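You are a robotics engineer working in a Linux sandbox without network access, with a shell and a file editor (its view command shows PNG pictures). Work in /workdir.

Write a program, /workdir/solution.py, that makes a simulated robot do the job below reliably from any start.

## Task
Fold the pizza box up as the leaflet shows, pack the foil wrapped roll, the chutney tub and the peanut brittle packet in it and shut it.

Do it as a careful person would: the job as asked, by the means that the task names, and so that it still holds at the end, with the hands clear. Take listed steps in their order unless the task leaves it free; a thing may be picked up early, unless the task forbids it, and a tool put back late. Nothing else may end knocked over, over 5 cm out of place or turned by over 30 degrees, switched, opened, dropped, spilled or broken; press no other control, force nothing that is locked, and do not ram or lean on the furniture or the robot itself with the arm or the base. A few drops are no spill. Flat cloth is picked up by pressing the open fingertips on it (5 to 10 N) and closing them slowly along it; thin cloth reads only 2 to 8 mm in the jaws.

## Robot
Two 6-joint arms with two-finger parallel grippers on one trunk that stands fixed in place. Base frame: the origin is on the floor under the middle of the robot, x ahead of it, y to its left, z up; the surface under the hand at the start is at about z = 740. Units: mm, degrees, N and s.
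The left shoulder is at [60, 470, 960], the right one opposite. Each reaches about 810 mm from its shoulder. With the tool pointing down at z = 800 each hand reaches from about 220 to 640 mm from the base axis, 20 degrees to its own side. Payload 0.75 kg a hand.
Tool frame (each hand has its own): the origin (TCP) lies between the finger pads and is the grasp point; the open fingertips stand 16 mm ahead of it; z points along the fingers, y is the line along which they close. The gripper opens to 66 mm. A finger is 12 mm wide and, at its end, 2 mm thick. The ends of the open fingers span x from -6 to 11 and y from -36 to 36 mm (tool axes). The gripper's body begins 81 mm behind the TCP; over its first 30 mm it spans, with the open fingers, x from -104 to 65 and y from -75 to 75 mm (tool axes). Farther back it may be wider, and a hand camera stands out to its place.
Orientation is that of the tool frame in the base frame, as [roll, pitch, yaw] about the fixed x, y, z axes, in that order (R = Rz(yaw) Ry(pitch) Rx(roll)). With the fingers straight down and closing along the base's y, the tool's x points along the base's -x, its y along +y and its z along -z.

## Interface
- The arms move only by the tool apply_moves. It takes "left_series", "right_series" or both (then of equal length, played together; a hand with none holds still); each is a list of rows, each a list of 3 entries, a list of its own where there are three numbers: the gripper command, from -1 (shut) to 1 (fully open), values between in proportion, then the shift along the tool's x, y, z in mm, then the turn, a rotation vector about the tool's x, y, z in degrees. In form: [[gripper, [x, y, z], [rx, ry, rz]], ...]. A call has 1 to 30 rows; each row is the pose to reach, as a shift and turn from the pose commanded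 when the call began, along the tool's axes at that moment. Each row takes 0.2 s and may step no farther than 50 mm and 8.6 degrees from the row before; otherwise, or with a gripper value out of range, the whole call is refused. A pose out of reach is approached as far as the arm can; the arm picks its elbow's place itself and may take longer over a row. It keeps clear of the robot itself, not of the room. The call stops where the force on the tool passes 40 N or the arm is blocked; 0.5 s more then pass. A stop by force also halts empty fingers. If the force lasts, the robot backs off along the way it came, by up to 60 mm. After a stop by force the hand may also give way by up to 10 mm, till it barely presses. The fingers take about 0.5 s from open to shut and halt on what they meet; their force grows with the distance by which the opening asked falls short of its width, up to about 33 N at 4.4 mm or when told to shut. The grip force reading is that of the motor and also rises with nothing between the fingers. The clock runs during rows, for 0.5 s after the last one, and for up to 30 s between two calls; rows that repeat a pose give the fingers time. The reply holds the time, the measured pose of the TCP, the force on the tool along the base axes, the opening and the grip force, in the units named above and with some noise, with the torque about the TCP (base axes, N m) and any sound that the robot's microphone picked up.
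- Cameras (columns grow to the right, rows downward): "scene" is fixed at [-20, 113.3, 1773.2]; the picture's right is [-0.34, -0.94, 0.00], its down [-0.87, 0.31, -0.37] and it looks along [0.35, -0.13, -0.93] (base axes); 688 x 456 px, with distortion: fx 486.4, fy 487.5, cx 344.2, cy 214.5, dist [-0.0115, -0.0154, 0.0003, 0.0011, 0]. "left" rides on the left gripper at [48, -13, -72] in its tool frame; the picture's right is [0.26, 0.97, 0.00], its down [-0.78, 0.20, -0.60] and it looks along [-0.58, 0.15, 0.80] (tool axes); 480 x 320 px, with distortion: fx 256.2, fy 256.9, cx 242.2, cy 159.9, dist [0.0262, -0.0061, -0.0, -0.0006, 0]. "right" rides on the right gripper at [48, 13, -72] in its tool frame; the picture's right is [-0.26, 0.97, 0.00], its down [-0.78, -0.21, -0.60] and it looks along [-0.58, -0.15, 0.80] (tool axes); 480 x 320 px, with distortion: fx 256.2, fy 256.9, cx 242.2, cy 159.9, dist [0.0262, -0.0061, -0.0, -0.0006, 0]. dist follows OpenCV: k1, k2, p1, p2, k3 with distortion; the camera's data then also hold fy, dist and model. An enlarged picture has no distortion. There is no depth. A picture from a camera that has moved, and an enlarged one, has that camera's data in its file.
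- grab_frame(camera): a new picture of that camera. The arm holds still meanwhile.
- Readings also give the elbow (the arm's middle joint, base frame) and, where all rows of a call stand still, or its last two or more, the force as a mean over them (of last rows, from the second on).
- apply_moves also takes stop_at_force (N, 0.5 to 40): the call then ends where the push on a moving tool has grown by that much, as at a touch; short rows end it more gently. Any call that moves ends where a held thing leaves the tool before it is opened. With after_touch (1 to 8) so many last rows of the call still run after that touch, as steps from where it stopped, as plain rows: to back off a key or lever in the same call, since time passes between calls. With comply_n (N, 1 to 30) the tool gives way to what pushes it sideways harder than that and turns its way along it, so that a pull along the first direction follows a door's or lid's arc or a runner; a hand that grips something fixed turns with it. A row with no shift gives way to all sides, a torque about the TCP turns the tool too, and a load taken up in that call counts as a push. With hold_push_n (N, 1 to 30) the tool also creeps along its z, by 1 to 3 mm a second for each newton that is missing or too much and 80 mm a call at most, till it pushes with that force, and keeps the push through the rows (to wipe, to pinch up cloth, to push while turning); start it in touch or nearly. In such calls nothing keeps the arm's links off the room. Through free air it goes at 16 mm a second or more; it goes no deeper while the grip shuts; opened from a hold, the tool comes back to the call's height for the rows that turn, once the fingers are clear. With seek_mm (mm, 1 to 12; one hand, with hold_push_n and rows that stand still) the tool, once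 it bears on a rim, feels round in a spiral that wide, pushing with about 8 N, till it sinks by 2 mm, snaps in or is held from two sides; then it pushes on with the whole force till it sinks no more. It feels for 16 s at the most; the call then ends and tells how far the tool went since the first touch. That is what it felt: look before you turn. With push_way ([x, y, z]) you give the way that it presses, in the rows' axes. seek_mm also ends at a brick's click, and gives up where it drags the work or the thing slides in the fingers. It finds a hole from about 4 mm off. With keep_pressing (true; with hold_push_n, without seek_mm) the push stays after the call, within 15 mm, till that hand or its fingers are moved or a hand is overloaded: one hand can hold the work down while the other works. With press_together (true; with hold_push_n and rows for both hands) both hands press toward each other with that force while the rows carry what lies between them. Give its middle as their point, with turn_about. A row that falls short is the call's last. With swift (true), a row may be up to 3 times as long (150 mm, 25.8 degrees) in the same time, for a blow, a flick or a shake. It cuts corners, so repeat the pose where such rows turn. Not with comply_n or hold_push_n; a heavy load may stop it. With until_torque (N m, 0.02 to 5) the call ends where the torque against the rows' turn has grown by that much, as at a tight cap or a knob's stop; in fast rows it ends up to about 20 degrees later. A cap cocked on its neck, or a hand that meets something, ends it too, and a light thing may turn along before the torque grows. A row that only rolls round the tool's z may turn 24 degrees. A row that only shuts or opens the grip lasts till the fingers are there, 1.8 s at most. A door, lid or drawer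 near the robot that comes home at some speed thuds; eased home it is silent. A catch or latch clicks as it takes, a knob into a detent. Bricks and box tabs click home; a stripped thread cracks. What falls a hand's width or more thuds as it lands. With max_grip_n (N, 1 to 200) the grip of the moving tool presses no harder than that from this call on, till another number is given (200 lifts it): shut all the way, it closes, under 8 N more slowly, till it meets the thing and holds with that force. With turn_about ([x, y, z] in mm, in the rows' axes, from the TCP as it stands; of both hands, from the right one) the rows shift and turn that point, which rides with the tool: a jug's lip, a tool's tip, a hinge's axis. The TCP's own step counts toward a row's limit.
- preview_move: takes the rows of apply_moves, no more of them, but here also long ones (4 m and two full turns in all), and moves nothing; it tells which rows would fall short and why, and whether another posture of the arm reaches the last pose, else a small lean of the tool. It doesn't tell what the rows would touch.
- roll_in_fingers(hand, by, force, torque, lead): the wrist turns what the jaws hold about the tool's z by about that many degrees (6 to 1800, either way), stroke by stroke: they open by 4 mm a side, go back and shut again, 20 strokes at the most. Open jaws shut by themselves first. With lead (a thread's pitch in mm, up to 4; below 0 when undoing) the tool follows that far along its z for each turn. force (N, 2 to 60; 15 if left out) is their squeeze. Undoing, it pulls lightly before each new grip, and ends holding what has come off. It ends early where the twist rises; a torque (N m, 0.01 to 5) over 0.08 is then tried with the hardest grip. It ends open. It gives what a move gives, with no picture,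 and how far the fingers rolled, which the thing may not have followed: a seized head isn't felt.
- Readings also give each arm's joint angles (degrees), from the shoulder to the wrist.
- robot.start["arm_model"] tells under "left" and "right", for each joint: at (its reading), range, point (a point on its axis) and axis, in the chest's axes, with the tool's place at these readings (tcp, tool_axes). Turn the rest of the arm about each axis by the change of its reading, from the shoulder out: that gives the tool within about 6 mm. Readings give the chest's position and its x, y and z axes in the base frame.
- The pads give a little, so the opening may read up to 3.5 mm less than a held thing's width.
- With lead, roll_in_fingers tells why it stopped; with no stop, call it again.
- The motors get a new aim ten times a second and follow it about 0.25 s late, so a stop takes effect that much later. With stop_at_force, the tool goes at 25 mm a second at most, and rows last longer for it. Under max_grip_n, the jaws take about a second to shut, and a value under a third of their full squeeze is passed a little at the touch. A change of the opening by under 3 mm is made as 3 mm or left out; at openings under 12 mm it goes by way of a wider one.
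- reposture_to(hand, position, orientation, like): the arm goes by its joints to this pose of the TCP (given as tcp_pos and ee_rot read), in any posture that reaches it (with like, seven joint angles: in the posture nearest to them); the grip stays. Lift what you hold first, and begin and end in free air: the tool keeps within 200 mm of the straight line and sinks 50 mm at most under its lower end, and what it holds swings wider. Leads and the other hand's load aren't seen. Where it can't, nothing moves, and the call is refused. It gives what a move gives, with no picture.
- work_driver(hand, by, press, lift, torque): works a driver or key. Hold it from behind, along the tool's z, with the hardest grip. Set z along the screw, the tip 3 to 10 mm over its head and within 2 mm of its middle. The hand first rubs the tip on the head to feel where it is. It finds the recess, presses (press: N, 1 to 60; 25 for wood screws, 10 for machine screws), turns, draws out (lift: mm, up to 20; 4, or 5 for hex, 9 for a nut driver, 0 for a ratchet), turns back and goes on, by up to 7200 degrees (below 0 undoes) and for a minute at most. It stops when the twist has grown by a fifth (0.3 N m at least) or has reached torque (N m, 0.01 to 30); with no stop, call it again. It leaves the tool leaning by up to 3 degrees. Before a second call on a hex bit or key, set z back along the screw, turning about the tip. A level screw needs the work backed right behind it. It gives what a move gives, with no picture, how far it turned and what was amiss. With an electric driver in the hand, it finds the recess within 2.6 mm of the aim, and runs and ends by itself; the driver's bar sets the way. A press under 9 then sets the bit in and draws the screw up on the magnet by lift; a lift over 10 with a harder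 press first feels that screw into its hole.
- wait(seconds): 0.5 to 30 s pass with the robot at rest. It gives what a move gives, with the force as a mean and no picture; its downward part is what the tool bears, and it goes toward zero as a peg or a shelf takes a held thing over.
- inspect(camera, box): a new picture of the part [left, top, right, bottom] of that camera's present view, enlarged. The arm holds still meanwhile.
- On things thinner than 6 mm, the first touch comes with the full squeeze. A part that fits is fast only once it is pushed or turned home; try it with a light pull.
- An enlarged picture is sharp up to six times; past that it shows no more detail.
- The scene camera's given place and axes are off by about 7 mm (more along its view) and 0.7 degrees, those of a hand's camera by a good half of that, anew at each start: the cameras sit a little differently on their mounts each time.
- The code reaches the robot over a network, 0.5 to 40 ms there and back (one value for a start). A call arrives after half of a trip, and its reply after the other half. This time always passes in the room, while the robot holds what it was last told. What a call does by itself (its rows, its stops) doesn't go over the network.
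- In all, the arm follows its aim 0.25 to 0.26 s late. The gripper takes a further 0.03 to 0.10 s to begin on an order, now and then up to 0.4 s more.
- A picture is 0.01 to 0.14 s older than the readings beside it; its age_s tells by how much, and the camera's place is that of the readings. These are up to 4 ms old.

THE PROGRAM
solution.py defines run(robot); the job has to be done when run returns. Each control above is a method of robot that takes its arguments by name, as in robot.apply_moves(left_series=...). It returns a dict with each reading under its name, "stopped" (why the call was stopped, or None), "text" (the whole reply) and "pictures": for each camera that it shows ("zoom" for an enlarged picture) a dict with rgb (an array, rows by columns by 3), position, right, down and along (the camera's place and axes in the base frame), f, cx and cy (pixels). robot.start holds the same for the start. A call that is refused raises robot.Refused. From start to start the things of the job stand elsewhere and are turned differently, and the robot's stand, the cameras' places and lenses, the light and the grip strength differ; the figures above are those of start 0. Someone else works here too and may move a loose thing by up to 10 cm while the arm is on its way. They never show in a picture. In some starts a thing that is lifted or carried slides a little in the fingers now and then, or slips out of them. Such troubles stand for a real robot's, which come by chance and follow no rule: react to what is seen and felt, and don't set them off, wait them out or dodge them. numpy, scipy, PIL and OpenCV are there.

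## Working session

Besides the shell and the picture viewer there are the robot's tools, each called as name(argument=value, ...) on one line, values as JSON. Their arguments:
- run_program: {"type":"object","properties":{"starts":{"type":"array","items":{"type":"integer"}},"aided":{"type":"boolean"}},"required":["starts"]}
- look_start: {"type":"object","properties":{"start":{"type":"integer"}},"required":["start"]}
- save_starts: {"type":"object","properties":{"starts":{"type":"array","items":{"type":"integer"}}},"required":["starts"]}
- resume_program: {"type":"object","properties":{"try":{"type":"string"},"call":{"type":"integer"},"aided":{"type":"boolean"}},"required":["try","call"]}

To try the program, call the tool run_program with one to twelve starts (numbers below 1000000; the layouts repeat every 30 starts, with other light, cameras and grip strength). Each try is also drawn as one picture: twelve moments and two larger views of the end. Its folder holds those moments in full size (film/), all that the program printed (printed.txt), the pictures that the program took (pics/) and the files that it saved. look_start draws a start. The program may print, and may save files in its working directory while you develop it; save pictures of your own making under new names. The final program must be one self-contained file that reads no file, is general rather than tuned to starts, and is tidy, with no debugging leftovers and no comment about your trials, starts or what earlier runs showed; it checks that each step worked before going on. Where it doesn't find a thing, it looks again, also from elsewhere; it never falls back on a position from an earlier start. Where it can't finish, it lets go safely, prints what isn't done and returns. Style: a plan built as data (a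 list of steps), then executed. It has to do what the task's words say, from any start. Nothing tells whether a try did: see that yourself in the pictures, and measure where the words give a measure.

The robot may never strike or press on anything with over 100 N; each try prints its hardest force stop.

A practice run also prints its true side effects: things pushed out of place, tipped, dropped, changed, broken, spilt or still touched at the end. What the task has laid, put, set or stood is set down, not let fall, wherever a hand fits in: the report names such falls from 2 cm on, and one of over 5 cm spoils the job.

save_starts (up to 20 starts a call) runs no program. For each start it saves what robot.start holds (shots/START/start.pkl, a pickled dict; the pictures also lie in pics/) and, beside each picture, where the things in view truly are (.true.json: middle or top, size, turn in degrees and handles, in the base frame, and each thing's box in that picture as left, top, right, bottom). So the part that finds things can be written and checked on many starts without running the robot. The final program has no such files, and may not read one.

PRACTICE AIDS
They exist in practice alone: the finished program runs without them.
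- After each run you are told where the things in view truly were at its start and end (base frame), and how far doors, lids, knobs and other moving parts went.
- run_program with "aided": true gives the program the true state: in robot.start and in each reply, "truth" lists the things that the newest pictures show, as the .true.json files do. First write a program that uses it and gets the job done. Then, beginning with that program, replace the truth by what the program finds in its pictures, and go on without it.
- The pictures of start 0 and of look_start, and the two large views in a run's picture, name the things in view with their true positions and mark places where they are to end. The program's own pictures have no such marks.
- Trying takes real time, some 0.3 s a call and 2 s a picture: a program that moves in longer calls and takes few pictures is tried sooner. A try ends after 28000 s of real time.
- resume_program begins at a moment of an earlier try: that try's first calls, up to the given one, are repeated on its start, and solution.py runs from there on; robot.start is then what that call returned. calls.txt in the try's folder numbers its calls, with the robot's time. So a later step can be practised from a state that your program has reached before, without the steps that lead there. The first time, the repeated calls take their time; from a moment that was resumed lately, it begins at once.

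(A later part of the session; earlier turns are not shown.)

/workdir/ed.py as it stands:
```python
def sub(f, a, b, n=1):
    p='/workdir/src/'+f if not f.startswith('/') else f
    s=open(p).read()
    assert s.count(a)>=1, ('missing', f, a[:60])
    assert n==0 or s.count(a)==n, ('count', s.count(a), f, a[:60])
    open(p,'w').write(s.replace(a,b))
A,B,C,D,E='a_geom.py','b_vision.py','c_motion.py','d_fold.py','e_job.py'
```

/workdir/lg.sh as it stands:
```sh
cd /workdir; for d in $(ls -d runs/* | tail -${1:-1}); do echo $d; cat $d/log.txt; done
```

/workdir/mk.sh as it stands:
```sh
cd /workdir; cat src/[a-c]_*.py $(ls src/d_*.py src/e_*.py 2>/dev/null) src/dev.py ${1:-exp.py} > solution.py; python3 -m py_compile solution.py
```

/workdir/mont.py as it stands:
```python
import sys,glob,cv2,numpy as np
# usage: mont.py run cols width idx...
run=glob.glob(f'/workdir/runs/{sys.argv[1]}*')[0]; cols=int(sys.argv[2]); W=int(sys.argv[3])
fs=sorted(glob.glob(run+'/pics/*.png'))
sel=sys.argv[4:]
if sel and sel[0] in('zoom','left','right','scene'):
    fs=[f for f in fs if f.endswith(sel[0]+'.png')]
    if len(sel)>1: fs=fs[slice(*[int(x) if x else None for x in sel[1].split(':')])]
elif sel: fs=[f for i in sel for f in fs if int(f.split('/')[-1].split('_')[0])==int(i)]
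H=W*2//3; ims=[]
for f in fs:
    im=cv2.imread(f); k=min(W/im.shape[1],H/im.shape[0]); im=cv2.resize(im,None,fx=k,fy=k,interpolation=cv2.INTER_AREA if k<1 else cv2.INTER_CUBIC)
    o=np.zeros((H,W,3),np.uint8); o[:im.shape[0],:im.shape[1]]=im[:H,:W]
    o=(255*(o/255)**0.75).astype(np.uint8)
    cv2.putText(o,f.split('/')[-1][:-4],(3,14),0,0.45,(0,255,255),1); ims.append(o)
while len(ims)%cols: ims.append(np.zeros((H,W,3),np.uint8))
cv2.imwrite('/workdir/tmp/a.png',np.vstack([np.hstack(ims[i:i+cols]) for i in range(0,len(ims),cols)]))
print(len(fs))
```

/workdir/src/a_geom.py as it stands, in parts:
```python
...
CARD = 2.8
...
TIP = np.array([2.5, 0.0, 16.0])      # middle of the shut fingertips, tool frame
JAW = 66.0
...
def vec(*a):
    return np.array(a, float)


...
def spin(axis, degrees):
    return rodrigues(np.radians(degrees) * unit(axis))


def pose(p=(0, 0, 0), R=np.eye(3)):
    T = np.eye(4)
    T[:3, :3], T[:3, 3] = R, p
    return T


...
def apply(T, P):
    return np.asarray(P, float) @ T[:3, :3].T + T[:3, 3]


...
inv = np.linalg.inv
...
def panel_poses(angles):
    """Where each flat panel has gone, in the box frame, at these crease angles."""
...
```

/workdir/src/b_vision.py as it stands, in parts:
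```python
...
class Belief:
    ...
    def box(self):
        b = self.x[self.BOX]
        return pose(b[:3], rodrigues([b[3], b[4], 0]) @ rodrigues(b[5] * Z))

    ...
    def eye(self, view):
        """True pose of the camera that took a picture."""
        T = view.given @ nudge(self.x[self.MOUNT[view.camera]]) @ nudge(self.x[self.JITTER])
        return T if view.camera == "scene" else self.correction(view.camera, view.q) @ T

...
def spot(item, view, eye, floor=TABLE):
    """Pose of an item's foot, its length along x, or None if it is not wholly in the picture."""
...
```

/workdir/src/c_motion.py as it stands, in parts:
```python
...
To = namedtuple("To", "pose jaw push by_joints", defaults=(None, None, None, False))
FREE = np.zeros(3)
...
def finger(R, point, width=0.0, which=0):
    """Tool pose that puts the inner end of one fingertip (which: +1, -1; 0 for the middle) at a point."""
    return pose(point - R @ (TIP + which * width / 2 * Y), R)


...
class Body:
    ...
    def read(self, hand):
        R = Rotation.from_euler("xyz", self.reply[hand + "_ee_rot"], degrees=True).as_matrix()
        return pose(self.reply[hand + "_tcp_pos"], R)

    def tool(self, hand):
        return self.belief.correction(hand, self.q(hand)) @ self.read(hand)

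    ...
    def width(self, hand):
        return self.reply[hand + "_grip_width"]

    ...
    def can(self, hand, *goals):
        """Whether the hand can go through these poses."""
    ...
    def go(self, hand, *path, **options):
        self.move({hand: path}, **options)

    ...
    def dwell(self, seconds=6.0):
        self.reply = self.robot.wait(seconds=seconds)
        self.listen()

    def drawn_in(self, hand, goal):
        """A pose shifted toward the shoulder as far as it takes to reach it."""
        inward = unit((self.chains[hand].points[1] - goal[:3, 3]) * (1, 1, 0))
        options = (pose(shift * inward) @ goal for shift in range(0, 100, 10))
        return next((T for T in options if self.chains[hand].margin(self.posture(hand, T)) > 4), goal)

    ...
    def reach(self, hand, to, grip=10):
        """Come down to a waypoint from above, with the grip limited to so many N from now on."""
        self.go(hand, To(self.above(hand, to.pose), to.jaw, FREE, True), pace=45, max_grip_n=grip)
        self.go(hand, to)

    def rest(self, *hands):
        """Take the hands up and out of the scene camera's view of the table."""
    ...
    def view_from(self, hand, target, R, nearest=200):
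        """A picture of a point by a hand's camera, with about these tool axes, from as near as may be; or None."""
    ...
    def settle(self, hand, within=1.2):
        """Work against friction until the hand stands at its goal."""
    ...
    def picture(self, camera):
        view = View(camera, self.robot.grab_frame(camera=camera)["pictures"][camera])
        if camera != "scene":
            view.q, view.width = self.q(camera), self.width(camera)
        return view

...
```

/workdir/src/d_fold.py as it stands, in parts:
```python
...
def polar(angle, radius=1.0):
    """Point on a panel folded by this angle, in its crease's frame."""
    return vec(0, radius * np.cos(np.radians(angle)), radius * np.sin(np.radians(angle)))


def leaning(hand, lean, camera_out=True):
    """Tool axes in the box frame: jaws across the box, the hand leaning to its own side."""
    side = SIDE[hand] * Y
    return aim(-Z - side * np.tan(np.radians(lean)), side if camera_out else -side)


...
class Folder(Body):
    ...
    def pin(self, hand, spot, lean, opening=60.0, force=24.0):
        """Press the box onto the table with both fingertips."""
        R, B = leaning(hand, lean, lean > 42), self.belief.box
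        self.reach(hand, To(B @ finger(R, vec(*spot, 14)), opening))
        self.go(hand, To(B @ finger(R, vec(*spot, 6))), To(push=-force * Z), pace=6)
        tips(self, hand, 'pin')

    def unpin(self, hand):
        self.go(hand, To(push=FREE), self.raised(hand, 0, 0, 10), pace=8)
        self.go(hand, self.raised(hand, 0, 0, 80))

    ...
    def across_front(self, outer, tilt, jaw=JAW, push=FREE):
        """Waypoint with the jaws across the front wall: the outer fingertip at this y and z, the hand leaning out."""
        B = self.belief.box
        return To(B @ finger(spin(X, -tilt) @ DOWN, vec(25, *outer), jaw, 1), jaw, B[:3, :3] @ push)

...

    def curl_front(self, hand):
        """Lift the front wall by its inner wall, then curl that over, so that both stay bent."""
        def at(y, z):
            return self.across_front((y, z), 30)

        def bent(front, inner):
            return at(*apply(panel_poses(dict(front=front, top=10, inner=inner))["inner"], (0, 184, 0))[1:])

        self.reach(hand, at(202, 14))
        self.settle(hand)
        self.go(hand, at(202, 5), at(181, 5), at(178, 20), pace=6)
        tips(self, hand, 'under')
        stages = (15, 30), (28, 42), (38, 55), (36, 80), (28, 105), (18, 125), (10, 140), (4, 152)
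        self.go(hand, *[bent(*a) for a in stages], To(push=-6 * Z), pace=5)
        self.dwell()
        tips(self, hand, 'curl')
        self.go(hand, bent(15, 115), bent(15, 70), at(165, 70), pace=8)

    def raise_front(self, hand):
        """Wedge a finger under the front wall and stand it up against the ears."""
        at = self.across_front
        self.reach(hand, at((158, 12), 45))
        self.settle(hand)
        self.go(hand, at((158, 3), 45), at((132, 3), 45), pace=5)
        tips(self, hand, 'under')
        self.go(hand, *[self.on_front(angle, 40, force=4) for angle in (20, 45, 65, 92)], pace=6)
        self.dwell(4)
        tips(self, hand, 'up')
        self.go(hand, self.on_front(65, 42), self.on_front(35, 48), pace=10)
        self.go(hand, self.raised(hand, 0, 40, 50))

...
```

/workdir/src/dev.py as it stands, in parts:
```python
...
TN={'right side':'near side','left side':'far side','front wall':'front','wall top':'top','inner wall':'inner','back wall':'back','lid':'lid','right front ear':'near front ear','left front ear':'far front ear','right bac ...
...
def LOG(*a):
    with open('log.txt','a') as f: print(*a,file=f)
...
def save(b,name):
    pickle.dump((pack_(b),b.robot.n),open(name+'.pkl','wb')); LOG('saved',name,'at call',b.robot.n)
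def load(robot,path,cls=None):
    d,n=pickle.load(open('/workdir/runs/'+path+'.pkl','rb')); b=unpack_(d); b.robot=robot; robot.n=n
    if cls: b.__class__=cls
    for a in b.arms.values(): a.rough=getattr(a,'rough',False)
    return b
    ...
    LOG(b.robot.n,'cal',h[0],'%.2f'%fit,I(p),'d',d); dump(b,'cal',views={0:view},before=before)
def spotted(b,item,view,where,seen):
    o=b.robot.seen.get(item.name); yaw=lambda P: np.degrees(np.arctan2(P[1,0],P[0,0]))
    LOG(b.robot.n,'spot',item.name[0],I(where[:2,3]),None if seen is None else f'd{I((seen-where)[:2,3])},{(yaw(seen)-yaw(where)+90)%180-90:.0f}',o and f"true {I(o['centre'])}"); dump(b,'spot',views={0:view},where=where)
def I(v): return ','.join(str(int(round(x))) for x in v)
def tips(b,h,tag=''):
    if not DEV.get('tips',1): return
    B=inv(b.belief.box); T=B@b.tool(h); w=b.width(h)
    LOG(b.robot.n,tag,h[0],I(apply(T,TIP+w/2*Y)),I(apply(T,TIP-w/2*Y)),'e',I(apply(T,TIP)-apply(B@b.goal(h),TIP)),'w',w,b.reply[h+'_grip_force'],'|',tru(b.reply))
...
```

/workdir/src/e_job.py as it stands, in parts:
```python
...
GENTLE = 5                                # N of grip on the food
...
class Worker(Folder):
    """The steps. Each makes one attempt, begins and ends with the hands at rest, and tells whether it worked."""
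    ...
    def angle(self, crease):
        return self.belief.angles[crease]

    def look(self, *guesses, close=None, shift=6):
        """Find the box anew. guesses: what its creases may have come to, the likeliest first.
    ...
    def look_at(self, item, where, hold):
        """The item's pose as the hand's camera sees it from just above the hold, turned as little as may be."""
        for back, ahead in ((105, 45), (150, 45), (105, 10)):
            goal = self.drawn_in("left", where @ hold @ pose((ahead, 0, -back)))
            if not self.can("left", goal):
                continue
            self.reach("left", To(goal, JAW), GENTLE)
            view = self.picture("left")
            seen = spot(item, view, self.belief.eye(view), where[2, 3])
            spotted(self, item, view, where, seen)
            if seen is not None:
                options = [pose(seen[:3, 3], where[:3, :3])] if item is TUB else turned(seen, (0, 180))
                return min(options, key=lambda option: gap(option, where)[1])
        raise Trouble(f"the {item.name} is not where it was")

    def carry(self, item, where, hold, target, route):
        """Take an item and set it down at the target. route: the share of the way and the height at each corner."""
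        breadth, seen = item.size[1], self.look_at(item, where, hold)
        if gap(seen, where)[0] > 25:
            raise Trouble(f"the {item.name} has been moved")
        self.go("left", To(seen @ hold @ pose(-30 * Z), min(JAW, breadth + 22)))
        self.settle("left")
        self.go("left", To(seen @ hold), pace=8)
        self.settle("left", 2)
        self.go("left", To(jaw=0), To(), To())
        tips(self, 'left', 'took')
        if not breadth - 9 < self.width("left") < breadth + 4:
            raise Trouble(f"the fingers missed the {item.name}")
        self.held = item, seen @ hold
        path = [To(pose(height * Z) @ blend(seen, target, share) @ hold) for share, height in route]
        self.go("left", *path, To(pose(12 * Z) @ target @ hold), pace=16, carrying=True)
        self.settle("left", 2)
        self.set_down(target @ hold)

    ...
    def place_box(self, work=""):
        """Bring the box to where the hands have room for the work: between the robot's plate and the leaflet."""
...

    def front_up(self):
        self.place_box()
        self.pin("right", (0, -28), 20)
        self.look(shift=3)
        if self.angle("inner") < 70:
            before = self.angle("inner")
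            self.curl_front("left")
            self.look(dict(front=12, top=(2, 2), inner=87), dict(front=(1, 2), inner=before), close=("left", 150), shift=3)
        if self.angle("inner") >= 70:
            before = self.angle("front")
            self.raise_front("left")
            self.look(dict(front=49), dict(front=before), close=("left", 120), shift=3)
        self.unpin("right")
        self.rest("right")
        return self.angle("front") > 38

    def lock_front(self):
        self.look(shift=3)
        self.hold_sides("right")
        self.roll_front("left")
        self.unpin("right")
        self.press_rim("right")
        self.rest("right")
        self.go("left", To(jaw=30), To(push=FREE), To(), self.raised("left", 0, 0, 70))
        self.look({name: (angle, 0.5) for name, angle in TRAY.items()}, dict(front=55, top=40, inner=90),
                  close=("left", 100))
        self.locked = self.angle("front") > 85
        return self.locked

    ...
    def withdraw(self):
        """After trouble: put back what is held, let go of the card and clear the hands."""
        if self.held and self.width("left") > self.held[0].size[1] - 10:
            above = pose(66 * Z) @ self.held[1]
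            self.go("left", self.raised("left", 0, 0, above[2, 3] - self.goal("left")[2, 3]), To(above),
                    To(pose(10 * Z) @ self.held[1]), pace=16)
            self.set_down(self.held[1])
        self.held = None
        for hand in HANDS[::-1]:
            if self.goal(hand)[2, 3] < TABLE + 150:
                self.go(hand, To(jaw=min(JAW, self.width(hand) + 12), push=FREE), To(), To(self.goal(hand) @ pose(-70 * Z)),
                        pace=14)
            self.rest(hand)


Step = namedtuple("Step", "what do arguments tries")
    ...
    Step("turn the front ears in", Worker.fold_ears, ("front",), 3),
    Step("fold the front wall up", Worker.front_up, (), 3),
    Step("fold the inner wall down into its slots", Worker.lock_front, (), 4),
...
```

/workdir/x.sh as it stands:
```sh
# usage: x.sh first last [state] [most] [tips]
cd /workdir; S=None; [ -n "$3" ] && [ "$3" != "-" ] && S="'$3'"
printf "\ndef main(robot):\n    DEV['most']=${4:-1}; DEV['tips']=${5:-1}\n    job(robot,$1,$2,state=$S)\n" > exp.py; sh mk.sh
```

```bash
cd /workdir && grep -v "^== 2.[2-5]" runs/074_start11/log.txt | sed -n 9,16p | cut -c1-150; echo; head -16 runs/074_start18/log.txt | cut -c1-220; echo; sed -n '/== 7.1/,/== 7.2/p;/== 12.1/,$p' runs/074_start5/log.txt | cut -c1-150; sed -n '/== 5.1/,/== 6.1/p' runs/074_start15/log.txt | cut -c1-150; python3 mont.py 074_start11 3 400 left 3:
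```

```text
24 cal r 0.99 -38,-159,92 d [-0.3  0.  -0. ]
26 look 100 386,-114,-4 e3,2,0
== 2.1 put the foil wrapped roll out of the way (call 26, 45s)
31 spot f 587,201 None true 588,205,752
34 spot f 587,201 None true 588,205,752
37 spot f 587,201 None true 588,205,752
TROUBLE 37 the foil wrapped roll is not where it was
TROUBLE 37 the left hand cannot reach [585. 203. 937.]

== 0.1 find the blank (call 2, 2s)
5 look 100 260,-237,-11 e11,1,-1
== 1.1 check the arms against the cameras (call 5, 5s)
8 cal l 0.93 -21,148,89 d [ 7.5 -3.3 -3.5]
11 cal l 0.98 -18,217,89 d [1.7 0.2 0.6]
14 cal l 0.97 -43,131,94 d [ 0.2  0.2 -0.1]
TEXT 17 ["right hand out of reach, approached as far as the arm can: row 2 (row 2: the arm would meet the robot's body; short by 4.0 mm and 0.0 degrees)"]
TROUBLE 17 right hand out of reach, approached as far as the arm can: row 2 (row 2: the arm would meet the robot's body
20 look 100 256,-241,-10 e7,-3,-0
== 1.2 check the arms against the cameras (call 20, 37s)
24 cal l 0.99 -36,159,115 d [-0.2 -0.2 -0.1]
27 cal l 0.99 -19,217,88 d [0.3 0.2 0.1]
30 cal l 0.96 -42,131,91 d [ 0.1 -0.   0.2]
35 cal r 1.00 -7,-179,96 d [ 6.6 -3.1 -0.9]
38 cal r 0.99 18,-234,93 d [1.5 1.7 1. ]
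TEXT 39 ["right hand out of reach, approached as far as the arm can: row 3 (row 3: the arm would meet the robot's body; short by 5.0 mm and 4.0 degrees)"]

== 7.1 loosen the inner wall (call 99, 191s)
106 grip 49.7 l 1,189,4 1,139,6 e 1,-3,3 w 50.0 8.2 | 373,-104,742 5 t0 
107 38 49.5 l 1,176,35 1,139,8 e 1,-4,3 w 46.1 10.6 | 373,-105,742 5 t0 top=6 inner=34 
114 look 99/99 375,-107,5 e1,1,0 inner=7
122 grip 49.0 l 1,190,3 1,143,6 e 1,0,3 w 47.2 8.4 | 374,-108,742 5 t0 top=-1 inner=10 
TROUBLE 122 the left hand cannot reach [356.  43. 770.]
125 look 100 375,-114,5 e0,0,0
== 7.2 loosen the inner wall (call 125, 250s)
== 12.1 fold the front wall up (call 326, 735s)
329 pin r 29,-29,3 -33,-29,3 e -2,-1,-3 w 61.6 0.0 | 369,-106,741 0 t0 ns=83 nfe=81 
330 look 99 371,-106,-0 e2,0,-0 nfe=85/81 ffe=86/83
335 under l 25,179,17 26,123,49 e 0,1,-3 w 64.1 0.2 | front=5 top=2 inner=23 
338 curl l 23,110,10 23,54,41 e -2,4,-8 w 64.1 0.5 | 370,-107,741 -1 t0 ns=81 fs=82 front=40 top=-1 
344 look 80/86 86/83 371,-107,-1 e1,0,0 ns=83/81 front=5/30 inner=55/21
== 12.2 fold the front wall up (call 347, 792s)
350 pin r 30,-28,3 -32,-29,3 e -1,0,-3 w 61.2 0.1 | front=30 inner=21 
351 look 87 372,-106,-1 e2,1,0 front=7/30 inner=53/21
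356 under l 26,177,20 26,122,52 e 1,0,0 w 64.1 0.2 | front=26 
359 curl l 26,109,12 26,53,44 e 1,4,-6 w 64.1 0.5 | front=42 
365 look 76/75 78/66 371,-107,-1 e1,0,0 front=34/33 top=2/0 inner=93/21
370 under l 31,140,4 33,94,49 e 7,9,0 w 64.4 1.5 | 370,-108,741 -1 t0 front=0 inner=16 
372 up l 26,83,44 25,38,90 e 1,-2,2 w 64.1 0.0 | 371,-108,741 -1 t0 front=12 ffe=89 
379 look 79/44 86/52 371,-107,-1 e0,1,0 front=16/12 inner=95/16
== 12.3 fold the front wall up (call 382, 876s)
385 pin r 29,-27,3 -32,-27,3 e -1,1,-3 w 61.6 0.1 | ffe=83 
386 look 79 371,-107,-1 e0,1,0
392 under l 32,140,3 33,95,49 e 7,9,0 w 64.4 0.1 | front=0 
394 up l 27,86,42 27,41,87 e 2,1,0 w 64.1 0.1 | front=10 ffe=86 
401 look 78/42 86/54 372,-107,-1 e1,1,0 front=13/10 inner=98/16
FAILED fold the front wall up it did not come out right
END sim 924.2 real 482 cpu 17
== 5.1 slide the blank into place (call 73, 129s)
76 pin r 31,-2,3 -35,-2,3 e -2,-2,-3 w 66.0 0.1 | 
STOP 77 stopped in row 5 (right hand): the force on the tool passed its limit at 40 N (the readings are from after the
TROUBLE 77 stopped in row 5 (right hand): the force on the tool passed its limit at 40 N (the readings are from after the stop)
80 look 100 343,-182,-4 e-2,3,0
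== 5.2 slide the blank into place (call 80, 149s)
84 pin r 31,-1,3 -35,-2,3 e -2,-2,-3 w 66.0 0.0 | 344,-185,741 -4 t0 
85 dragged r 59,74,3 -7,71,3 e 6,-11,-3 w 66.0 0.1 | 378,-114,741 -4 t0 
90 look 100 375,-110,-3 e-2,2,1
== 6.1 check the arms at the working place (call 90, 172s)
4
```

View /workdir/tmp/a.png

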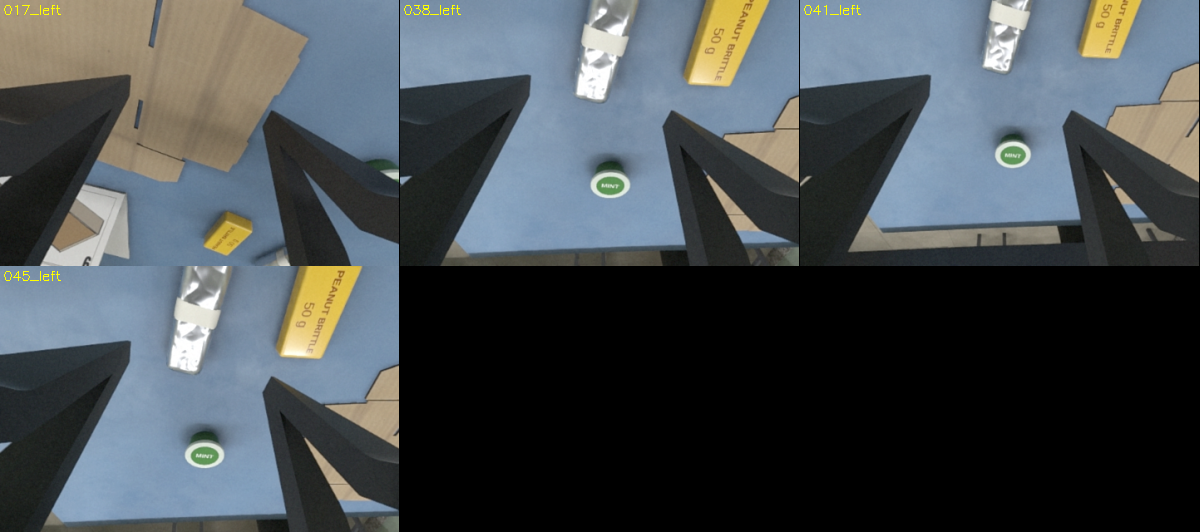

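```bash
cd /workdir && python3 - <<'EOF'
from ed import *
sub(E,"""        for back, ahead in ((105, 45), (150, 45), (105, 10)):
            goal = self.drawn_in("left", where @ hold @ pose((ahead, 0, -back)))
            if not self.can("left", goal):
                continue
            self.reach("left", To(goal, JAW), GENTLE)
            view = self.picture("left")
            seen = spot(item, view, self.belief.eye(view), where[2, 3])
""","""        for distance, turn in ((200, 0), (250, 15), (220, -20)):
            view = self.view_from("left", where[:3, 3] + 15 * Z, spin(Z, turn) @ (where @ hold)[:3, :3], distance)
            seen = view and spot(item, view, self.belief.eye(view), where[2, 3])
""")
sub(E,"""        self.go("left", To(seen @ hold @ pose(-30 * Z), min(JAW, breadth + 22)))
""","""        self.go("left", To(pose(40 * Z) @ seen @ hold, min(JAW, breadth + 22)), To(seen @ hold @ pose(-25 * Z)),
                max_grip_n=GENTLE)
""")
sub(E,"""                self.go(hand, To(jaw=min(JAW, self.width(hand) + 12), push=FREE), To(), To(self.goal(hand) @ pose(-70 * Z)),
                        pace=14)
""","""                back = self.drawn_in(hand, self.goal(hand) @ pose(-70 * Z))
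                self.go(hand, To(jaw=min(JAW, self.width(hand) + 12), push=FREE), To(), To(back), pace=14)
""")
sub('dev.py',"def spotted(b,item,view,where,seen):\n","def spotted(b,item,view,where,seen):\n    if view is None: return LOG('no view')\n")
EOF
cat > exp.py <<'EOF'

def main(robot):
    w=load(robot,'074_start5/s12',Worker); self=w; hand='left'
    w.pin("right", (0, -28), 20); w.look(shift=3)
    def at(y, z): return self.across_front((y, z), 30)
    def bent(front, inner): return at(*apply(panel_poses(dict(front=front, top=10, inner=inner))["inner"], (0, 184, 0))[1:])
    self.reach(hand, at(202, 14)); self.settle(hand); save(w,'pre')
    for to in (at(202, 5), at(181, 5), at(178, 20)): self.go(hand,to,pace=6); tips(w,hand)
    for a in (15, 30), (28, 42), (38, 55), (36, 80), (28, 105), (18, 125), (10, 140), (4, 152):
        self.go(hand,bent(*a),pace=5); tips(w,hand,a)
EOF
sh mk.sh
```

```text
(no output)
```

resume_program(try="074_start5", call=326, aided=true)

```text
start 5: the program ran to its end; ended at 766 s after 18 calls; force stops 1, the hardest at 40 N; side effects: snack box is still touched; snack box roll is still touched; snack box inner is still touched; picture: runs/075_start5/film.png
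truly, at the start (base frame, mm): pizza box middle [360.0, -133.0, 741.0], turned -157.0 degrees; foil wrapped roll middle [238.0, 164.0, 752.0], turned 86.0 degrees; pizza box inside top [361.0, -135.0, 743.0], turned -157.0 degrees; chutney tub middle [522.0, 68.0, 752.0], turned 86.0 degrees; peanut brittle packet middle [430.0, 229.0, 749.0], turned -8.0 degrees; pizza box back wall middle [405.0, -237.0, 741.0], turned to -0.0 degrees (shut 90.0, open 0.0); pizza box left side middle [459.0, -91.0, 741.0], turned to -0.0 degrees (shut 90.0, open 0.0); pizza box left back ear middle [503.0, -194.0, 741.0], turned to 0.0 degrees (shut 90.0, open 0.0); pizza box right side middle [262.0, -176.0, 741.0], turned to -0.0 degrees (shut 90.0, open 0.0); pizza box front wall middle [316.0, -30.0, 741.0], turned to -0.0 degrees (shut 90.0, open 0.0); pizza box right back ear middle [306.0, -278.0, 741.0], turned to 0.0 degrees (shut 90.0, open 0.0); pizza box left front ear middle [414.0, 12.0, 741.0], turned to -0.0 degrees (shut 90.0, open 0.0); pizza box wall top middle [305.0, -4.0, 741.0], turned to -0.0 degrees (shut 90.0, open 0.0); pizza box right front ear middle [218.0, -72.0, 741.0], turned to -0.0 degrees (shut 90.0, open 0.0); pizza box lid middle [447.0, -335.0, 741.0], turned to 0.0 degrees (shut 90.0, open 0.0); pizza box inner wall middle [293.0, 22.0, 741.0], turned to -0.0 degrees (shut 90.0, open 0.0)
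truly, at the end (base frame, mm): pizza box middle [371.0, -108.0, 741.0], turned 179.0 degrees; foil wrapped roll middle [275.0, 211.0, 752.0], turned 0.0 degrees; pizza box inside top [371.0, -110.0, 743.0], turned 179.0 degrees; chutney tub middle [535.0, 220.0, 752.0], turned 85.0 degrees; peanut brittle packet middle [430.0, 229.0, 749.0], turned -8.0 degrees; pizza box inner wall middle [373.0, 8.0, 818.0], turned to 23.0 degrees (shut 90.0, open 0.0); pizza box wall top middle [373.0, 4.0, 790.0], turned to -0.7 degrees (shut 90.0, open 0.0); pizza box left front ear middle [428.0, -23.0, 771.0], turned to 83.8 degrees (shut 90.0, open 0.0); pizza box front wall middle [372.0, -9.0, 764.0], turned to 62.5 degrees (shut 90.0, open 0.0); pizza box right back ear middle [312.0, -194.0, 771.0], turned to 82.9 degrees (shut 90.0, open 0.0); pizza box left back ear middle [426.0, -195.0, 771.0], turned to 84.2 degrees (shut 90.0, open 0.0); pizza box back wall middle [369.0, -220.0, 741.0], turned to 0.1 degrees (shut 90.0, open 0.0); pizza box right side middle [285.0, -106.0, 767.0], turned to 80.9 degrees (shut 90.0, open 0.0); pizza box left side middle [456.0, -109.0, 767.0], turned to 81.7 degrees (shut 90.0, open 0.0); pizza box right front ear middle [315.0, -20.0, 771.0], turned to 83.4 degrees (shut 90.0, open 0.0); pizza box lid middle [367.0, -327.0, 742.0], turned to -0.0 degrees (shut 90.0, open 0.0)
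truly, parts that move: pizza box back wall turns from 90 (shut) to 0 (open) degrees: -0 at the start, -0 to 0.2 on the way, 0.1 at the end; pizza box left side turns from 90 (shut) to 0 (open) degrees: -0 at the start, -0 to 142 on the way, 81.7 at the end; pizza box left back ear turns from 90 (shut) to 0 (open) degrees: 0 at the start, -15.7 to 145.1 on the way, 84.2 at the end; pizza box right side turns from 90 (shut) to 0 (open) degrees: -0 at the start, -0 to 142.7 on the way, 80.9 at the end; pizza box front wall turns from 90 (shut) to 0 (open) degrees: -0 at the start, -0.4 to 62.7 on the way, 62.5 at the end; pizza box right back ear turns from 90 (shut) to 0 (open) degrees: 0 at the start, -18.1 to 142.8 on the way, 82.9 at the end; pizza box left front ear turns from 90 (shut) to 0 (open) degrees: -0 at the start, -15.8 to 143.1 on the way, 83.8 at the end; pizza box wall top turns from 90 (shut) to 0 (open) degrees: -0 at the start, -1.3 to 12.6 on the way, -0.7 at the end
```

```bash
sh /workdir/lg.sh | cut -c1-200; grep -A9 "== 7.2" /workdir/runs/074_start5/log.txt | cut -c1-130
```

```text
runs/075_start5
329 pin r 29,-29,3 -32,-29,3 e -2,-1,-3 w 61.2 0.0 | 369,-106,741 0 t0 ns=83 fs=83 inner=19 nfe=81 ffe=83 nbe=83 fbe=84 
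330 look 99 371,-106,-0 e2,0,-0 ns=84/83 fs=83/83 inner=19/19 nfe=85/81 ffe=86/83 nbe=85/83 fbe=85/84
saved pre at call 334
335  l 26,201,7 26,146,39 e 1,0,2 w 64.1 0.1 | 369,-107,741 0 t0 
336  l 26,184,6 27,128,38 e 2,3,0 w 64.1 0.3 | 
337  l 26,179,18 25,124,50 e 1,2,-2 w 64.1 0.4 | front=4 top=2 inner=23 
338 (15, 30) l 26,167,46 26,112,78 e 1,2,-4 w 64.1 0.2 | front=15 top=6 inner=30 
339 (28, 42) l 26,149,66 26,93,98 e 1,4,-3 w 64.4 1.1 | front=26 top=10 inner=37 
340 (38, 55) l 29,128,77 29,72,108 e 4,5,-1 w 64.4 0.1 | front=39 top=12 inner=42 
341 (36, 80) l 33,115,70 33,59,102 e 8,5,0 w 64.4 1.1 | front=48 inner=47 
342 (28, 105) l 35,112,55 35,56,87 e 10,7,0 w 64.4 1.1 | ns=81 front=63 top=4 inner=24 nfe=84 
343 (18, 125) l 34,111,52 35,56,85 e 10,6,12 w 64.4 0.6 | 369,-107,741 -1 t0 top=1 
STOP 344 stopped in row 3 (left hand): the force on the tool passed its limit at 40 N (the readings are from after the 
Traceback (most recent call last):
  File "solution.py", line 1774, in run
  File "solution.py", line 1849, in main
  File "solution.py", line 851, in go
  File "solution.py", line 810, in move
<run_path>.Trouble: stopped in row 3 (left hand): the force on the tool passed its limit at 40 N (the readings are from after the stop)

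END sim 765.8 real 15 cpu 1
== 7.2 loosen the inner wall (call 125, 250s)
128 pin r 31,0,4 -35,0,4 e -2,0,-2 w 65.9 0.0 | 375,-114,741 5 t0 
129 dragged r 29,4,4 -37,9,4 e 1,-8,-2 w 65.9 0.0 | 375,-105,741 3 t0 
134 look 100 376,-103,2 e1,0,0
143 grip 49.0 l 2,189,4 3,141,6 e 2,-1,3 w 47.9 8.2 | 376,-104,742 2 t0 
144 38 47.2 l 3,176,35 3,139,8 e 3,-4,4 w 45.7 8.0 | 376,-104,741 2 t0 top=4 inner=46 
151 look 100/99 378,-106,2 e1,0,0 inner=18
== 8.1 fold the near side up (call 151, 309s)
159 grip 59.4 r -134,-1,0 -76,-1,3 e -2,-1,0 w 58.3 7.8 | 375,-106,741 3 t0 top=-1 inner=19 
160 18 57.6 r -130,-1,20 -80,0,3 e -5,-1,0 w 52.9 6.3 | 376,-106,741 3 t0 ns=23 
```

```bash
cd /workdir && cat > exp.py <<'EOF'

def main(robot):
    w=load(robot,'075_start5/pre',Worker); self=w; hand='left'
    def at(y, z): return self.across_front((y, z), 30)
    def bent(front, inner): return at(*apply(panel_poses(dict(front=front, top=10, inner=inner))["inner"], (0, 184, 0))[1:])
    def rr():
        T=robot.seen; a={v:T['pizza box '+k]['now'] for k,v in TN.items() if 'pizza box '+k in T}
        p=apply(inv(w.belief.box@panel_poses(a)['inner'])@w.tool(hand),TIP+w.width(hand)/2*Y*np.sign((inv(w.belief.box)@w.tool(hand))[1,1]))
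        return f"{a['front']:.0f},{a['top']:.0f},{a['inner']:.0f} r{p[1]-144.3:.0f},{p[2]:.0f}"
    self.go(hand,at(202, 5), at(181, 5), at(178, 20),pace=6)
    for a in (15,30),(30,42),(45,50),(56,62),(58,78),(48,95),(32,112),(18,128),(10,140),(4,152):
        self.go(hand,bent(*a),pace=5); LOG(a,rr(),I(apply(w.tool(hand),TIP)-apply(w.goal(hand),TIP)))
    self.go(hand,To(push=-6*Z)); self.dwell(); LOG(rr())
    self.go(hand, bent(15, 115), bent(15, 70), at(165, 70), pace=8); self.dwell(2); LOG(rr())
EOF
sh mk.sh
```

```text
(no output)
```

resume_program(try="075_start5", call=334, aided=true)

```text
start 5: the program ran to its end; ended at 781 s after 15 calls; force stops 0; side effects: snack box is still touched; picture: runs/076_start5/film.png
truly, at the start (base frame, mm): pizza box middle [360.0, -133.0, 741.0], turned -157.0 degrees; foil wrapped roll middle [238.0, 164.0, 752.0], turned 86.0 degrees; pizza box inside top [361.0, -135.0, 743.0], turned -157.0 degrees; chutney tub middle [522.0, 68.0, 752.0], turned 86.0 degrees; peanut brittle packet middle [430.0, 229.0, 749.0], turned -8.0 degrees; pizza box back wall middle [405.0, -237.0, 741.0], turned to -0.0 degrees (shut 90.0, open 0.0); pizza box left side middle [459.0, -91.0, 741.0], turned to -0.0 degrees (shut 90.0, open 0.0); pizza box left back ear middle [503.0, -194.0, 741.0], turned to 0.0 degrees (shut 90.0, open 0.0); pizza box right side middle [262.0, -176.0, 741.0], turned to -0.0 degrees (shut 90.0, open 0.0); pizza box front wall middle [316.0, -30.0, 741.0], turned to -0.0 degrees (shut 90.0, open 0.0); pizza box right back ear middle [306.0, -278.0, 741.0], turned to 0.0 degrees (shut 90.0, open 0.0); pizza box left front ear middle [414.0, 12.0, 741.0], turned to -0.0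 degrees (shut 90.0, open 0.0); pizza box wall top middle [305.0, -4.0, 741.0], turned to -0.0 degrees (shut 90.0, open 0.0); pizza box right front ear middle [218.0, -72.0, 741.0], turned to -0.0 degrees (shut 90.0, open 0.0); pizza box lid middle [447.0, -335.0, 741.0], turned to 0.0 degrees (shut 90.0, open 0.0); pizza box inner wall middle [293.0, 22.0, 741.0], turned to -0.0 degrees (shut 90.0, open 0.0)
truly, at the end (base frame, mm): pizza box middle [369.0, -107.0, 741.0], turned 180.0 degrees; foil wrapped roll middle [275.0, 211.0, 752.0], turned 0.0 degrees; pizza box inside top [369.0, -108.0, 743.0], turned 180.0 degrees; chutney tub middle [535.0, 220.0, 752.0], turned 85.0 degrees; peanut brittle packet middle [430.0, 229.0, 749.0], turned -8.0 degrees; pizza box inner wall middle [370.0, 36.0, 801.0], turned to 20.8 degrees (shut 90.0, open 0.0); pizza box wall top middle [370.0, 21.0, 777.0], turned to -0.5 degrees (shut 90.0, open 0.0); pizza box right back ear middle [311.0, -193.0, 771.0], turned to 82.9 degrees (shut 90.0, open 0.0); pizza box back wall middle [368.0, -219.0, 741.0], turned to 0.1 degrees (shut 90.0, open 0.0); pizza box left back ear middle [426.0, -193.0, 771.0], turned to 84.2 degrees (shut 90.0, open 0.0); pizza box right side middle [283.0, -106.0, 767.0], turned to 80.6 degrees (shut 90.0, open 0.0); pizza box left side middle [455.0, -107.0, 767.0], turned to 81.2 degrees (shut 90.0, open 0.0); pizza box left front ear middle [427.0, -20.0, 771.0], turned to 83.0 degrees (shut 90.0, open 0.0); pizza box front wall middle [370.0, -1.0, 758.0], turned to 41.0 degrees (shut 90.0, open 0.0); pizza box right front ear middle [313.0, -18.0, 771.0], turned to 81.0 degrees (shut 90.0, open 0.0); pizza box lid middle [367.0, -326.0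, 742.0], turned to -0.1 degrees (shut 90.0, open 0.0)
truly, parts that move: pizza box back wall turns from 90 (shut) to 0 (open) degrees: -0 at the start, -0 to 0.1 on the way, 0.1 at the end; pizza box left side turns from 90 (shut) to 0 (open) degrees: -0 at the start, -0 to 82.6 on the way, 81.2 at the end; pizza box left back ear turns from 90 (shut) to 0 (open) degrees: 0 at the start, 0 to 84.2 on the way, 84.2 at the end; pizza box right side turns from 90 (shut) to 0 (open) degrees: -0 at the start, -0 to 83 on the way, 80.6 at the end; pizza box front wall turns from 90 (shut) to 0 (open) degrees: -0 at the start, -0 to 81.2 on the way, 41 at the end; pizza box right back ear turns from 90 (shut) to 0 (open) degrees: 0 at the start, 0 to 82.9 on the way, 82.9 at the end; pizza box left front ear turns from 90 (shut) to 0 (open) degrees: -0 at the start, -0 to 87.8 on the way, 83 at the end; pizza box wall top turns from 90 (shut) to 0 (open) degrees: -0 at the start, -1.5 to 11.4 on the way, -0.5 at the end
```

```bash
sh /workdir/lg.sh | cut -c1-200
```

```text
runs/076_start5
(15, 30) 16,6,29 r40,-0 0,3,-3
(30, 42) 27,11,40 r41,2 2,4,-3
(45, 50) 45,11,42 r39,2 4,3,0
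(56, 62) 66,8,34 r30,2 4,5,0
(58, 78) 78,7,32 r22,2 5,4,3
(48, 95) 81,5,26 r9,2 5,2,3
(32, 112) 75,2,22 r0,3 4,1,5
(18, 128) 75,-1,22 r0,3 5,-4,20
(10, 140) 77,-2,22 r-0,3 5,-7,30
(4, 152) 63,-1,21 r-23,10 2,-4,14
43,-1,21 r-34,7
41,-0,21 r44,-15
END sim 781.1 real 17 cpu 1
```

```bash
cd /workdir && python3 - <<'EOF'
from ed import *
s=open('src/d_fold.py').read()
a=s.index("    def curl_front(self, hand):"); b=s.index("    def raise_front(self, hand):")
s=s[:a]+'''    def loosen_front(self, hand):
        """Lift the front wall by the raised edge of its inner wall, so that it stays off the table."""
        def at(y, z):
            return self.across_front((y, z), 30)

        def bent(front, inner):
            return at(*apply(panel_poses(dict(front=front, top=10, inner=inner))["inner"], (0, 184, 0))[1:])

        self.reach(hand, at(202, 14))
        self.settle(hand)
        self.go(hand, at(202, 5), at(181, 5), at(178, 20), bent(15, 30), bent(30, 42), bent(42, 46), pace=6)
        self.dwell()
        tips(self, hand, 'lifted')
        self.go(hand, bent(25, 35), bent(10, 22), at(205, 35), pace=10)

    def curl_inner(self, hand):
        """Fold the inner wall far over the front wall, which the other hand holds down."""
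        B, R = self.belief.box, leaning(hand, 45)

        def at(y, z, push=FREE):
            return To(B @ finger(R, vec(0, y, z)), JAW, B[:3, :3] @ push)

        def bent(angle):
            off = CARD / 2 + 4.5 * abs(polar(angle - 135)[2])
            point = vec(0, 144.2, 2.8) + polar(angle, 38) + polar(angle - 90, off)
            return at(*point[1:], polar(angle + 90, np.interp(angle, (30, 150), (1, 4))))

        self.reach(hand, at(206, 15))
        self.settle(hand)
        self.go(hand, at(206, 6), at(186, 6), pace=6)
        tips(self, hand, 'under')
        self.go(hand, *map(bent, range(26, 157, 10)), pace=6)
        self.dwell()
        tips(self, hand, 'curl')
        self.go(hand, *map(bent, (130, 105, 80)), at(175, 60), pace=10)

'''+s[b:]
open('src/d_fold.py','w').write(s)
s=open('src/e_job.py').read()
a=s.index("    def front_up(self):"); b=s.index("    def lock_front(self):")
s=s[:a]+'''    def bend_front(self):
        """Give the creases of the front wall and its inner wall a lasting bend."""
        self.place_box()
        if self.angle("front") < 8:
            self.pin("right", (0, -28), 20)
            self.look(shift=3)
            before = self.angle("inner")
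            self.loosen_front("left")
            self.rest("left")
            self.unpin("right")
            self.rest("right")
            self.look(dict(front=18, inner=max(before, 20)), dict(front=(1, 2), inner=before), dict(front=35, inner=before))
        if self.angle("front") >= 8 and self.angle("inner") < 70:
            before = self.angle("inner")
            self.pin("right", (0, 102), 45, 0)
            self.curl_inner("left")
            self.rest("left")
            self.unpin("right")
            self.rest("right")
            self.look(*[dict(front=11, top=(4, 3), inner=inner) for inner in (85, 55, before)], close=("left", 150))
        return self.angle("front") >= 8 and self.angle("inner") >= 70

    def front_up(self):
        self.place_box()
        self.pin("right", (0, -28), 20)
        self.look(shift=3)
        before = self.angle("front")
        self.raise_front("left")
        self.look(dict(front=49), dict(front=before), close=("left", 120), shift=3)
        self.unpin("right")
        self.rest("right")
        return self.angle("front") > 38

'''+s[b:]
s=s.replace('''    Step("fold the front wall up",''','''    Step("bend the creases of the front wall", Worker.bend_front, (), 4),
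    Step("fold the front wall up",''')
open('src/e_job.py','w').write(s)
EOF
sh x.sh 12 14 074_start5/s12
```

```text
(no output)
```

resume_program(try="074_start5", call=326, aided=true)

```text
start 5: the program ran to its end; ended at 834 s after 35 calls; force stops 0; side effects: none; picture: runs/077_start5/film.png
truly, at the start (base frame, mm): pizza box middle [360.0, -133.0, 741.0], turned -157.0 degrees; foil wrapped roll middle [238.0, 164.0, 752.0], turned 86.0 degrees; pizza box inside top [361.0, -135.0, 743.0], turned -157.0 degrees; chutney tub middle [522.0, 68.0, 752.0], turned 86.0 degrees; peanut brittle packet middle [430.0, 229.0, 749.0], turned -8.0 degrees; pizza box back wall middle [405.0, -237.0, 741.0], turned to -0.0 degrees (shut 90.0, open 0.0); pizza box left side middle [459.0, -91.0, 741.0], turned to -0.0 degrees (shut 90.0, open 0.0); pizza box left back ear middle [503.0, -194.0, 741.0], turned to 0.0 degrees (shut 90.0, open 0.0); pizza box right side middle [262.0, -176.0, 741.0], turned to -0.0 degrees (shut 90.0, open 0.0); pizza box front wall middle [316.0, -30.0, 741.0], turned to -0.0 degrees (shut 90.0, open 0.0); pizza box right back ear middle [306.0, -278.0, 741.0], turned to 0.0 degrees (shut 90.0, open 0.0); pizza box left front ear middle [414.0, 12.0, 741.0], turned to -0.0 degrees (shut 90.0, open 0.0); pizza box wall top middle [305.0, -4.0, 741.0], turned to -0.0 degrees (shut 90.0, open 0.0); pizza box right front ear middle [218.0, -72.0, 741.0], turned to -0.0 degrees (shut 90.0, open 0.0); pizza box lid middle [447.0, -335.0, 741.0], turned to 0.0 degrees (shut 90.0, open 0.0); pizza box inner wall middle [293.0, 22.0, 741.0], turned to -0.0 degrees (shut 90.0, open 0.0)
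truly, at the end (base frame, mm): pizza box middle [370.0, -106.0, 742.0], turned 179.0 degrees; foil wrapped roll middle [275.0, 211.0, 752.0], turned 0.0 degrees; pizza box inside top [370.0, -108.0, 743.0], turned 179.0 degrees; chutney tub middle [535.0, 220.0, 752.0], turned 85.0 degrees; peanut brittle packet middle [430.0, 229.0, 749.0], turned -8.0 degrees; pizza box lid flap middle [367.0, -427.0, 742.0], turned to 0.0 degrees (shut 90.0, open 0.0); pizza box right lid wing middle [271.0, -327.0, 742.0], turned to 0.0 degrees (shut 90.0, open 0.0); pizza box lid middle [368.0, -325.0, 741.0], turned to 0.1 degrees (shut 90.0, open 0.0); pizza box left lid wing middle [465.0, -329.0, 742.0], turned to 0.0 degrees (shut 90.0, open 0.0); pizza box right back ear middle [313.0, -192.0, 770.0], turned to 82.9 degrees (shut 90.0, open 0.0); pizza box back wall middle [369.0, -218.0, 742.0], turned to -0.2 degrees (shut 90.0, open 0.0)
truly, parts that move: pizza box back wall turns from 90 (shut) to 0 (open) degrees: -0 at the start, -1.2 to 0.1 on the way, -0.2 at the end; pizza box left side turns from 90 (shut) to 0 (open) degrees: -0 at the start, -0 to 82.6 on the way, 82.5 at the end; pizza box left back ear turns from 90 (shut) to 0 (open) degrees: 0 at the start, 0 to 84.2 on the way, 84.2 at the end; pizza box right side turns from 90 (shut) to 0 (open) degrees: -0 at the start, -0 to 83 on the way, 83 at the end; pizza box front wall turns from 90 (shut) to 0 (open) degrees: -0 at the start, -0 to 43.3 on the way, 7.7 at the end; pizza box right back ear turns from 90 (shut) to 0 (open) degrees: 0 at the start, 0 to 82.9 on the way, 82.9 at the end; pizza box left front ear turns from 90 (shut) to 0 (open) degrees: -0 at the start, -0 to 83 on the way, 82.9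 at the end; pizza box wall top turns from 90 (shut) to 0 (open) degrees: -0 at the start, -0.5 to 9.8 on the way, 1.4 at the end
```

```bash
sh /workdir/lg.sh | cut -c1-160
```

```text
runs/077_start5
== 12.1 bend the creases of the front wall (call 326, 0s)
329 pin r 29,-29,3 -32,-29,3 e -2,-1,-3 w 61.2 0.0 | 369,-107,741 0 t0 ns=83 fs=83 inner=19 nfe=81 ffe=83 nbe=83 fbe=84 
330 look 99 371,-106,-0 e2,1,-0 ns=84/83 fs=83/83 inner=19/19 nfe=85/81 ffe=86/83 nbe=85/83 fbe=85/84
336 lifted l 28,127,80 28,71,112 e 3,3,-1 w 64.4 0.7 | 369,-107,741 -1 t0 front=43 top=10 inner=38 
342 look 99 90 99 371,-106,-0 e2,1,-0 front=21 inner=26
345 pin r -1,103,6 -1,103,6 e -1,1,0 w 0.0 11.5 | 370,-106,742 -1 t1 front=1 top=1 inner=21 
349 under l 33,189,5 -31,189,5 e 1,3,-1 w 64.1 0.1 | 
351 curl l 37,114,22 -27,113,22 e 5,3,1 w 64.1 0.2 | 370,-106,743 -1 t1 top=9 inner=143 
361 look 99/99 98/99 88/68 372,-105,-0 e2,1,1 front=8 top=4 inner=82
== 12.2 bend the creases of the front wall (call 361, 834s)
enough
END sim 833.5 real 48 cpu 2
```

```bash
cd /workdir && python3 - <<'EOF'
from ed import *
sub(D,"self.go(hand, at((158, 3), 45), at((132, 3), 45), pace=5)","self.go(hand, at((158, 3), 45), at((156, 2), 45, push=-4 * Z), at((132, 2), 45, push=-4 * Z), pace=5)")
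sub(E,"""if self.angle("front") < 8:""","""if self.angle("front") < 5:""")
sub(E,"""self.angle("front") >= 8""","""self.angle("front") >= 5""",2)
sub(E,"dict(front=11, top=(4, 3), inner=inner) for inner in (85, 55, before)","dict(front=8, top=(2, 2), inner=inner) for inner in (83, 55, before)")
sub(E,"dict(front=18, inner=max(before, 20))","dict(front=20, inner=max(before, 20))")
EOF
sh x.sh 12 14 077_start5/s12_2
```

```text
(no output)
```

resume_program(try="077_start5", call=361, aided=true)

```text
start 5: the program ran to its end; ended at 1010 s after 87 calls; force stops 0; side effects: none; picture: runs/078_start5/film.png
truly, at the start (base frame, mm): pizza box middle [360.0, -133.0, 741.0], turned -157.0 degrees; foil wrapped roll middle [238.0, 164.0, 752.0], turned 86.0 degrees; pizza box inside top [361.0, -135.0, 743.0], turned -157.0 degrees; chutney tub middle [522.0, 68.0, 752.0], turned 86.0 degrees; peanut brittle packet middle [430.0, 229.0, 749.0], turned -8.0 degrees; pizza box back wall middle [405.0, -237.0, 741.0], turned to -0.0 degrees (shut 90.0, open 0.0); pizza box left side middle [459.0, -91.0, 741.0], turned to -0.0 degrees (shut 90.0, open 0.0); pizza box left back ear middle [503.0, -194.0, 741.0], turned to 0.0 degrees (shut 90.0, open 0.0); pizza box right side middle [262.0, -176.0, 741.0], turned to -0.0 degrees (shut 90.0, open 0.0); pizza box front wall middle [316.0, -30.0, 741.0], turned to -0.0 degrees (shut 90.0, open 0.0); pizza box right back ear middle [306.0, -278.0, 741.0], turned to 0.0 degrees (shut 90.0, open 0.0); pizza box left front ear middle [414.0, 12.0, 741.0], turned to -0.0 degrees (shut 90.0, open 0.0); pizza box wall top middle [305.0, -4.0, 741.0], turned to -0.0 degrees (shut 90.0, open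 0.0); pizza box right front ear middle [218.0, -72.0, 741.0], turned to -0.0 degrees (shut 90.0, open 0.0); pizza box lid middle [447.0, -335.0, 741.0], turned to 0.0 degrees (shut 90.0, open 0.0); pizza box inner wall middle [293.0, 22.0, 741.0], turned to -0.0 degrees (shut 90.0, open 0.0)
truly, at the end (base frame, mm): pizza box middle [371.0, -100.0, 741.0], turned 179.0 degrees; foil wrapped roll middle [275.0, 211.0, 752.0], turned 0.0 degrees; pizza box inside top [371.0, -102.0, 743.0], turned 179.0 degrees; chutney tub middle [535.0, 220.0, 752.0], turned 85.0 degrees; peanut brittle packet middle [430.0, 229.0, 749.0], turned -8.0 degrees; pizza box lid flap middle [364.0, -422.0, 742.0], turned to 0.0 degrees (shut 90.0, open 0.0); pizza box right lid wing middle [270.0, -321.0, 742.0], turned to 0.1 degrees (shut 90.0, open 0.0); pizza box lid middle [366.0, -319.0, 742.0], turned to -0.0 degrees (shut 90.0, open 0.0); pizza box left lid wing middle [463.0, -324.0, 742.0], turned to 0.1 degrees (shut 90.0, open 0.0); pizza box right back ear middle [315.0, -188.0, 767.0], turned to 78.8 degrees (shut 90.0, open 0.0); pizza box back wall middle [368.0, -212.0, 742.0], turned to 0.0 degrees (shut 90.0, open 0.0)
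truly, parts that move: pizza box back wall turns from 90 (shut) to 0 (open) degrees: -0 at the start, -1.2 to 0.7 on the way, 0 at the end; pizza box left side turns from 90 (shut) to 0 (open) degrees: -0 at the start, -0 to 91.6 on the way, 89.5 at the end; pizza box left back ear turns from 90 (shut) to 0 (open) degrees: 0 at the start, 0 to 86.3 on the way, 79.9 at the end; pizza box right side turns from 90 (shut) to 0 (open) degrees: -0 at the start, -0 to 91.5 on the way, 89.5 at the end; pizza box front wall turns from 90 (shut) to 0 (open) degrees: -0 at the start, -0 to 90.7 on the way, 89.4 at the end; pizza box right back ear turns from 90 (shut) to 0 (open) degrees: 0 at the start, 0 to 84.4 on the way, 78.8 at the end; pizza box left front ear turns from 90 (shut) to 0 (open) degrees: -0 at the start, -0 to 90.2 on the way, 89.6 at the end; pizza box wall top turns from 90 (shut) to 0 (open) degrees: -0 at the start, -0.5 to 91.8 on the way, 90.3 at the end
```

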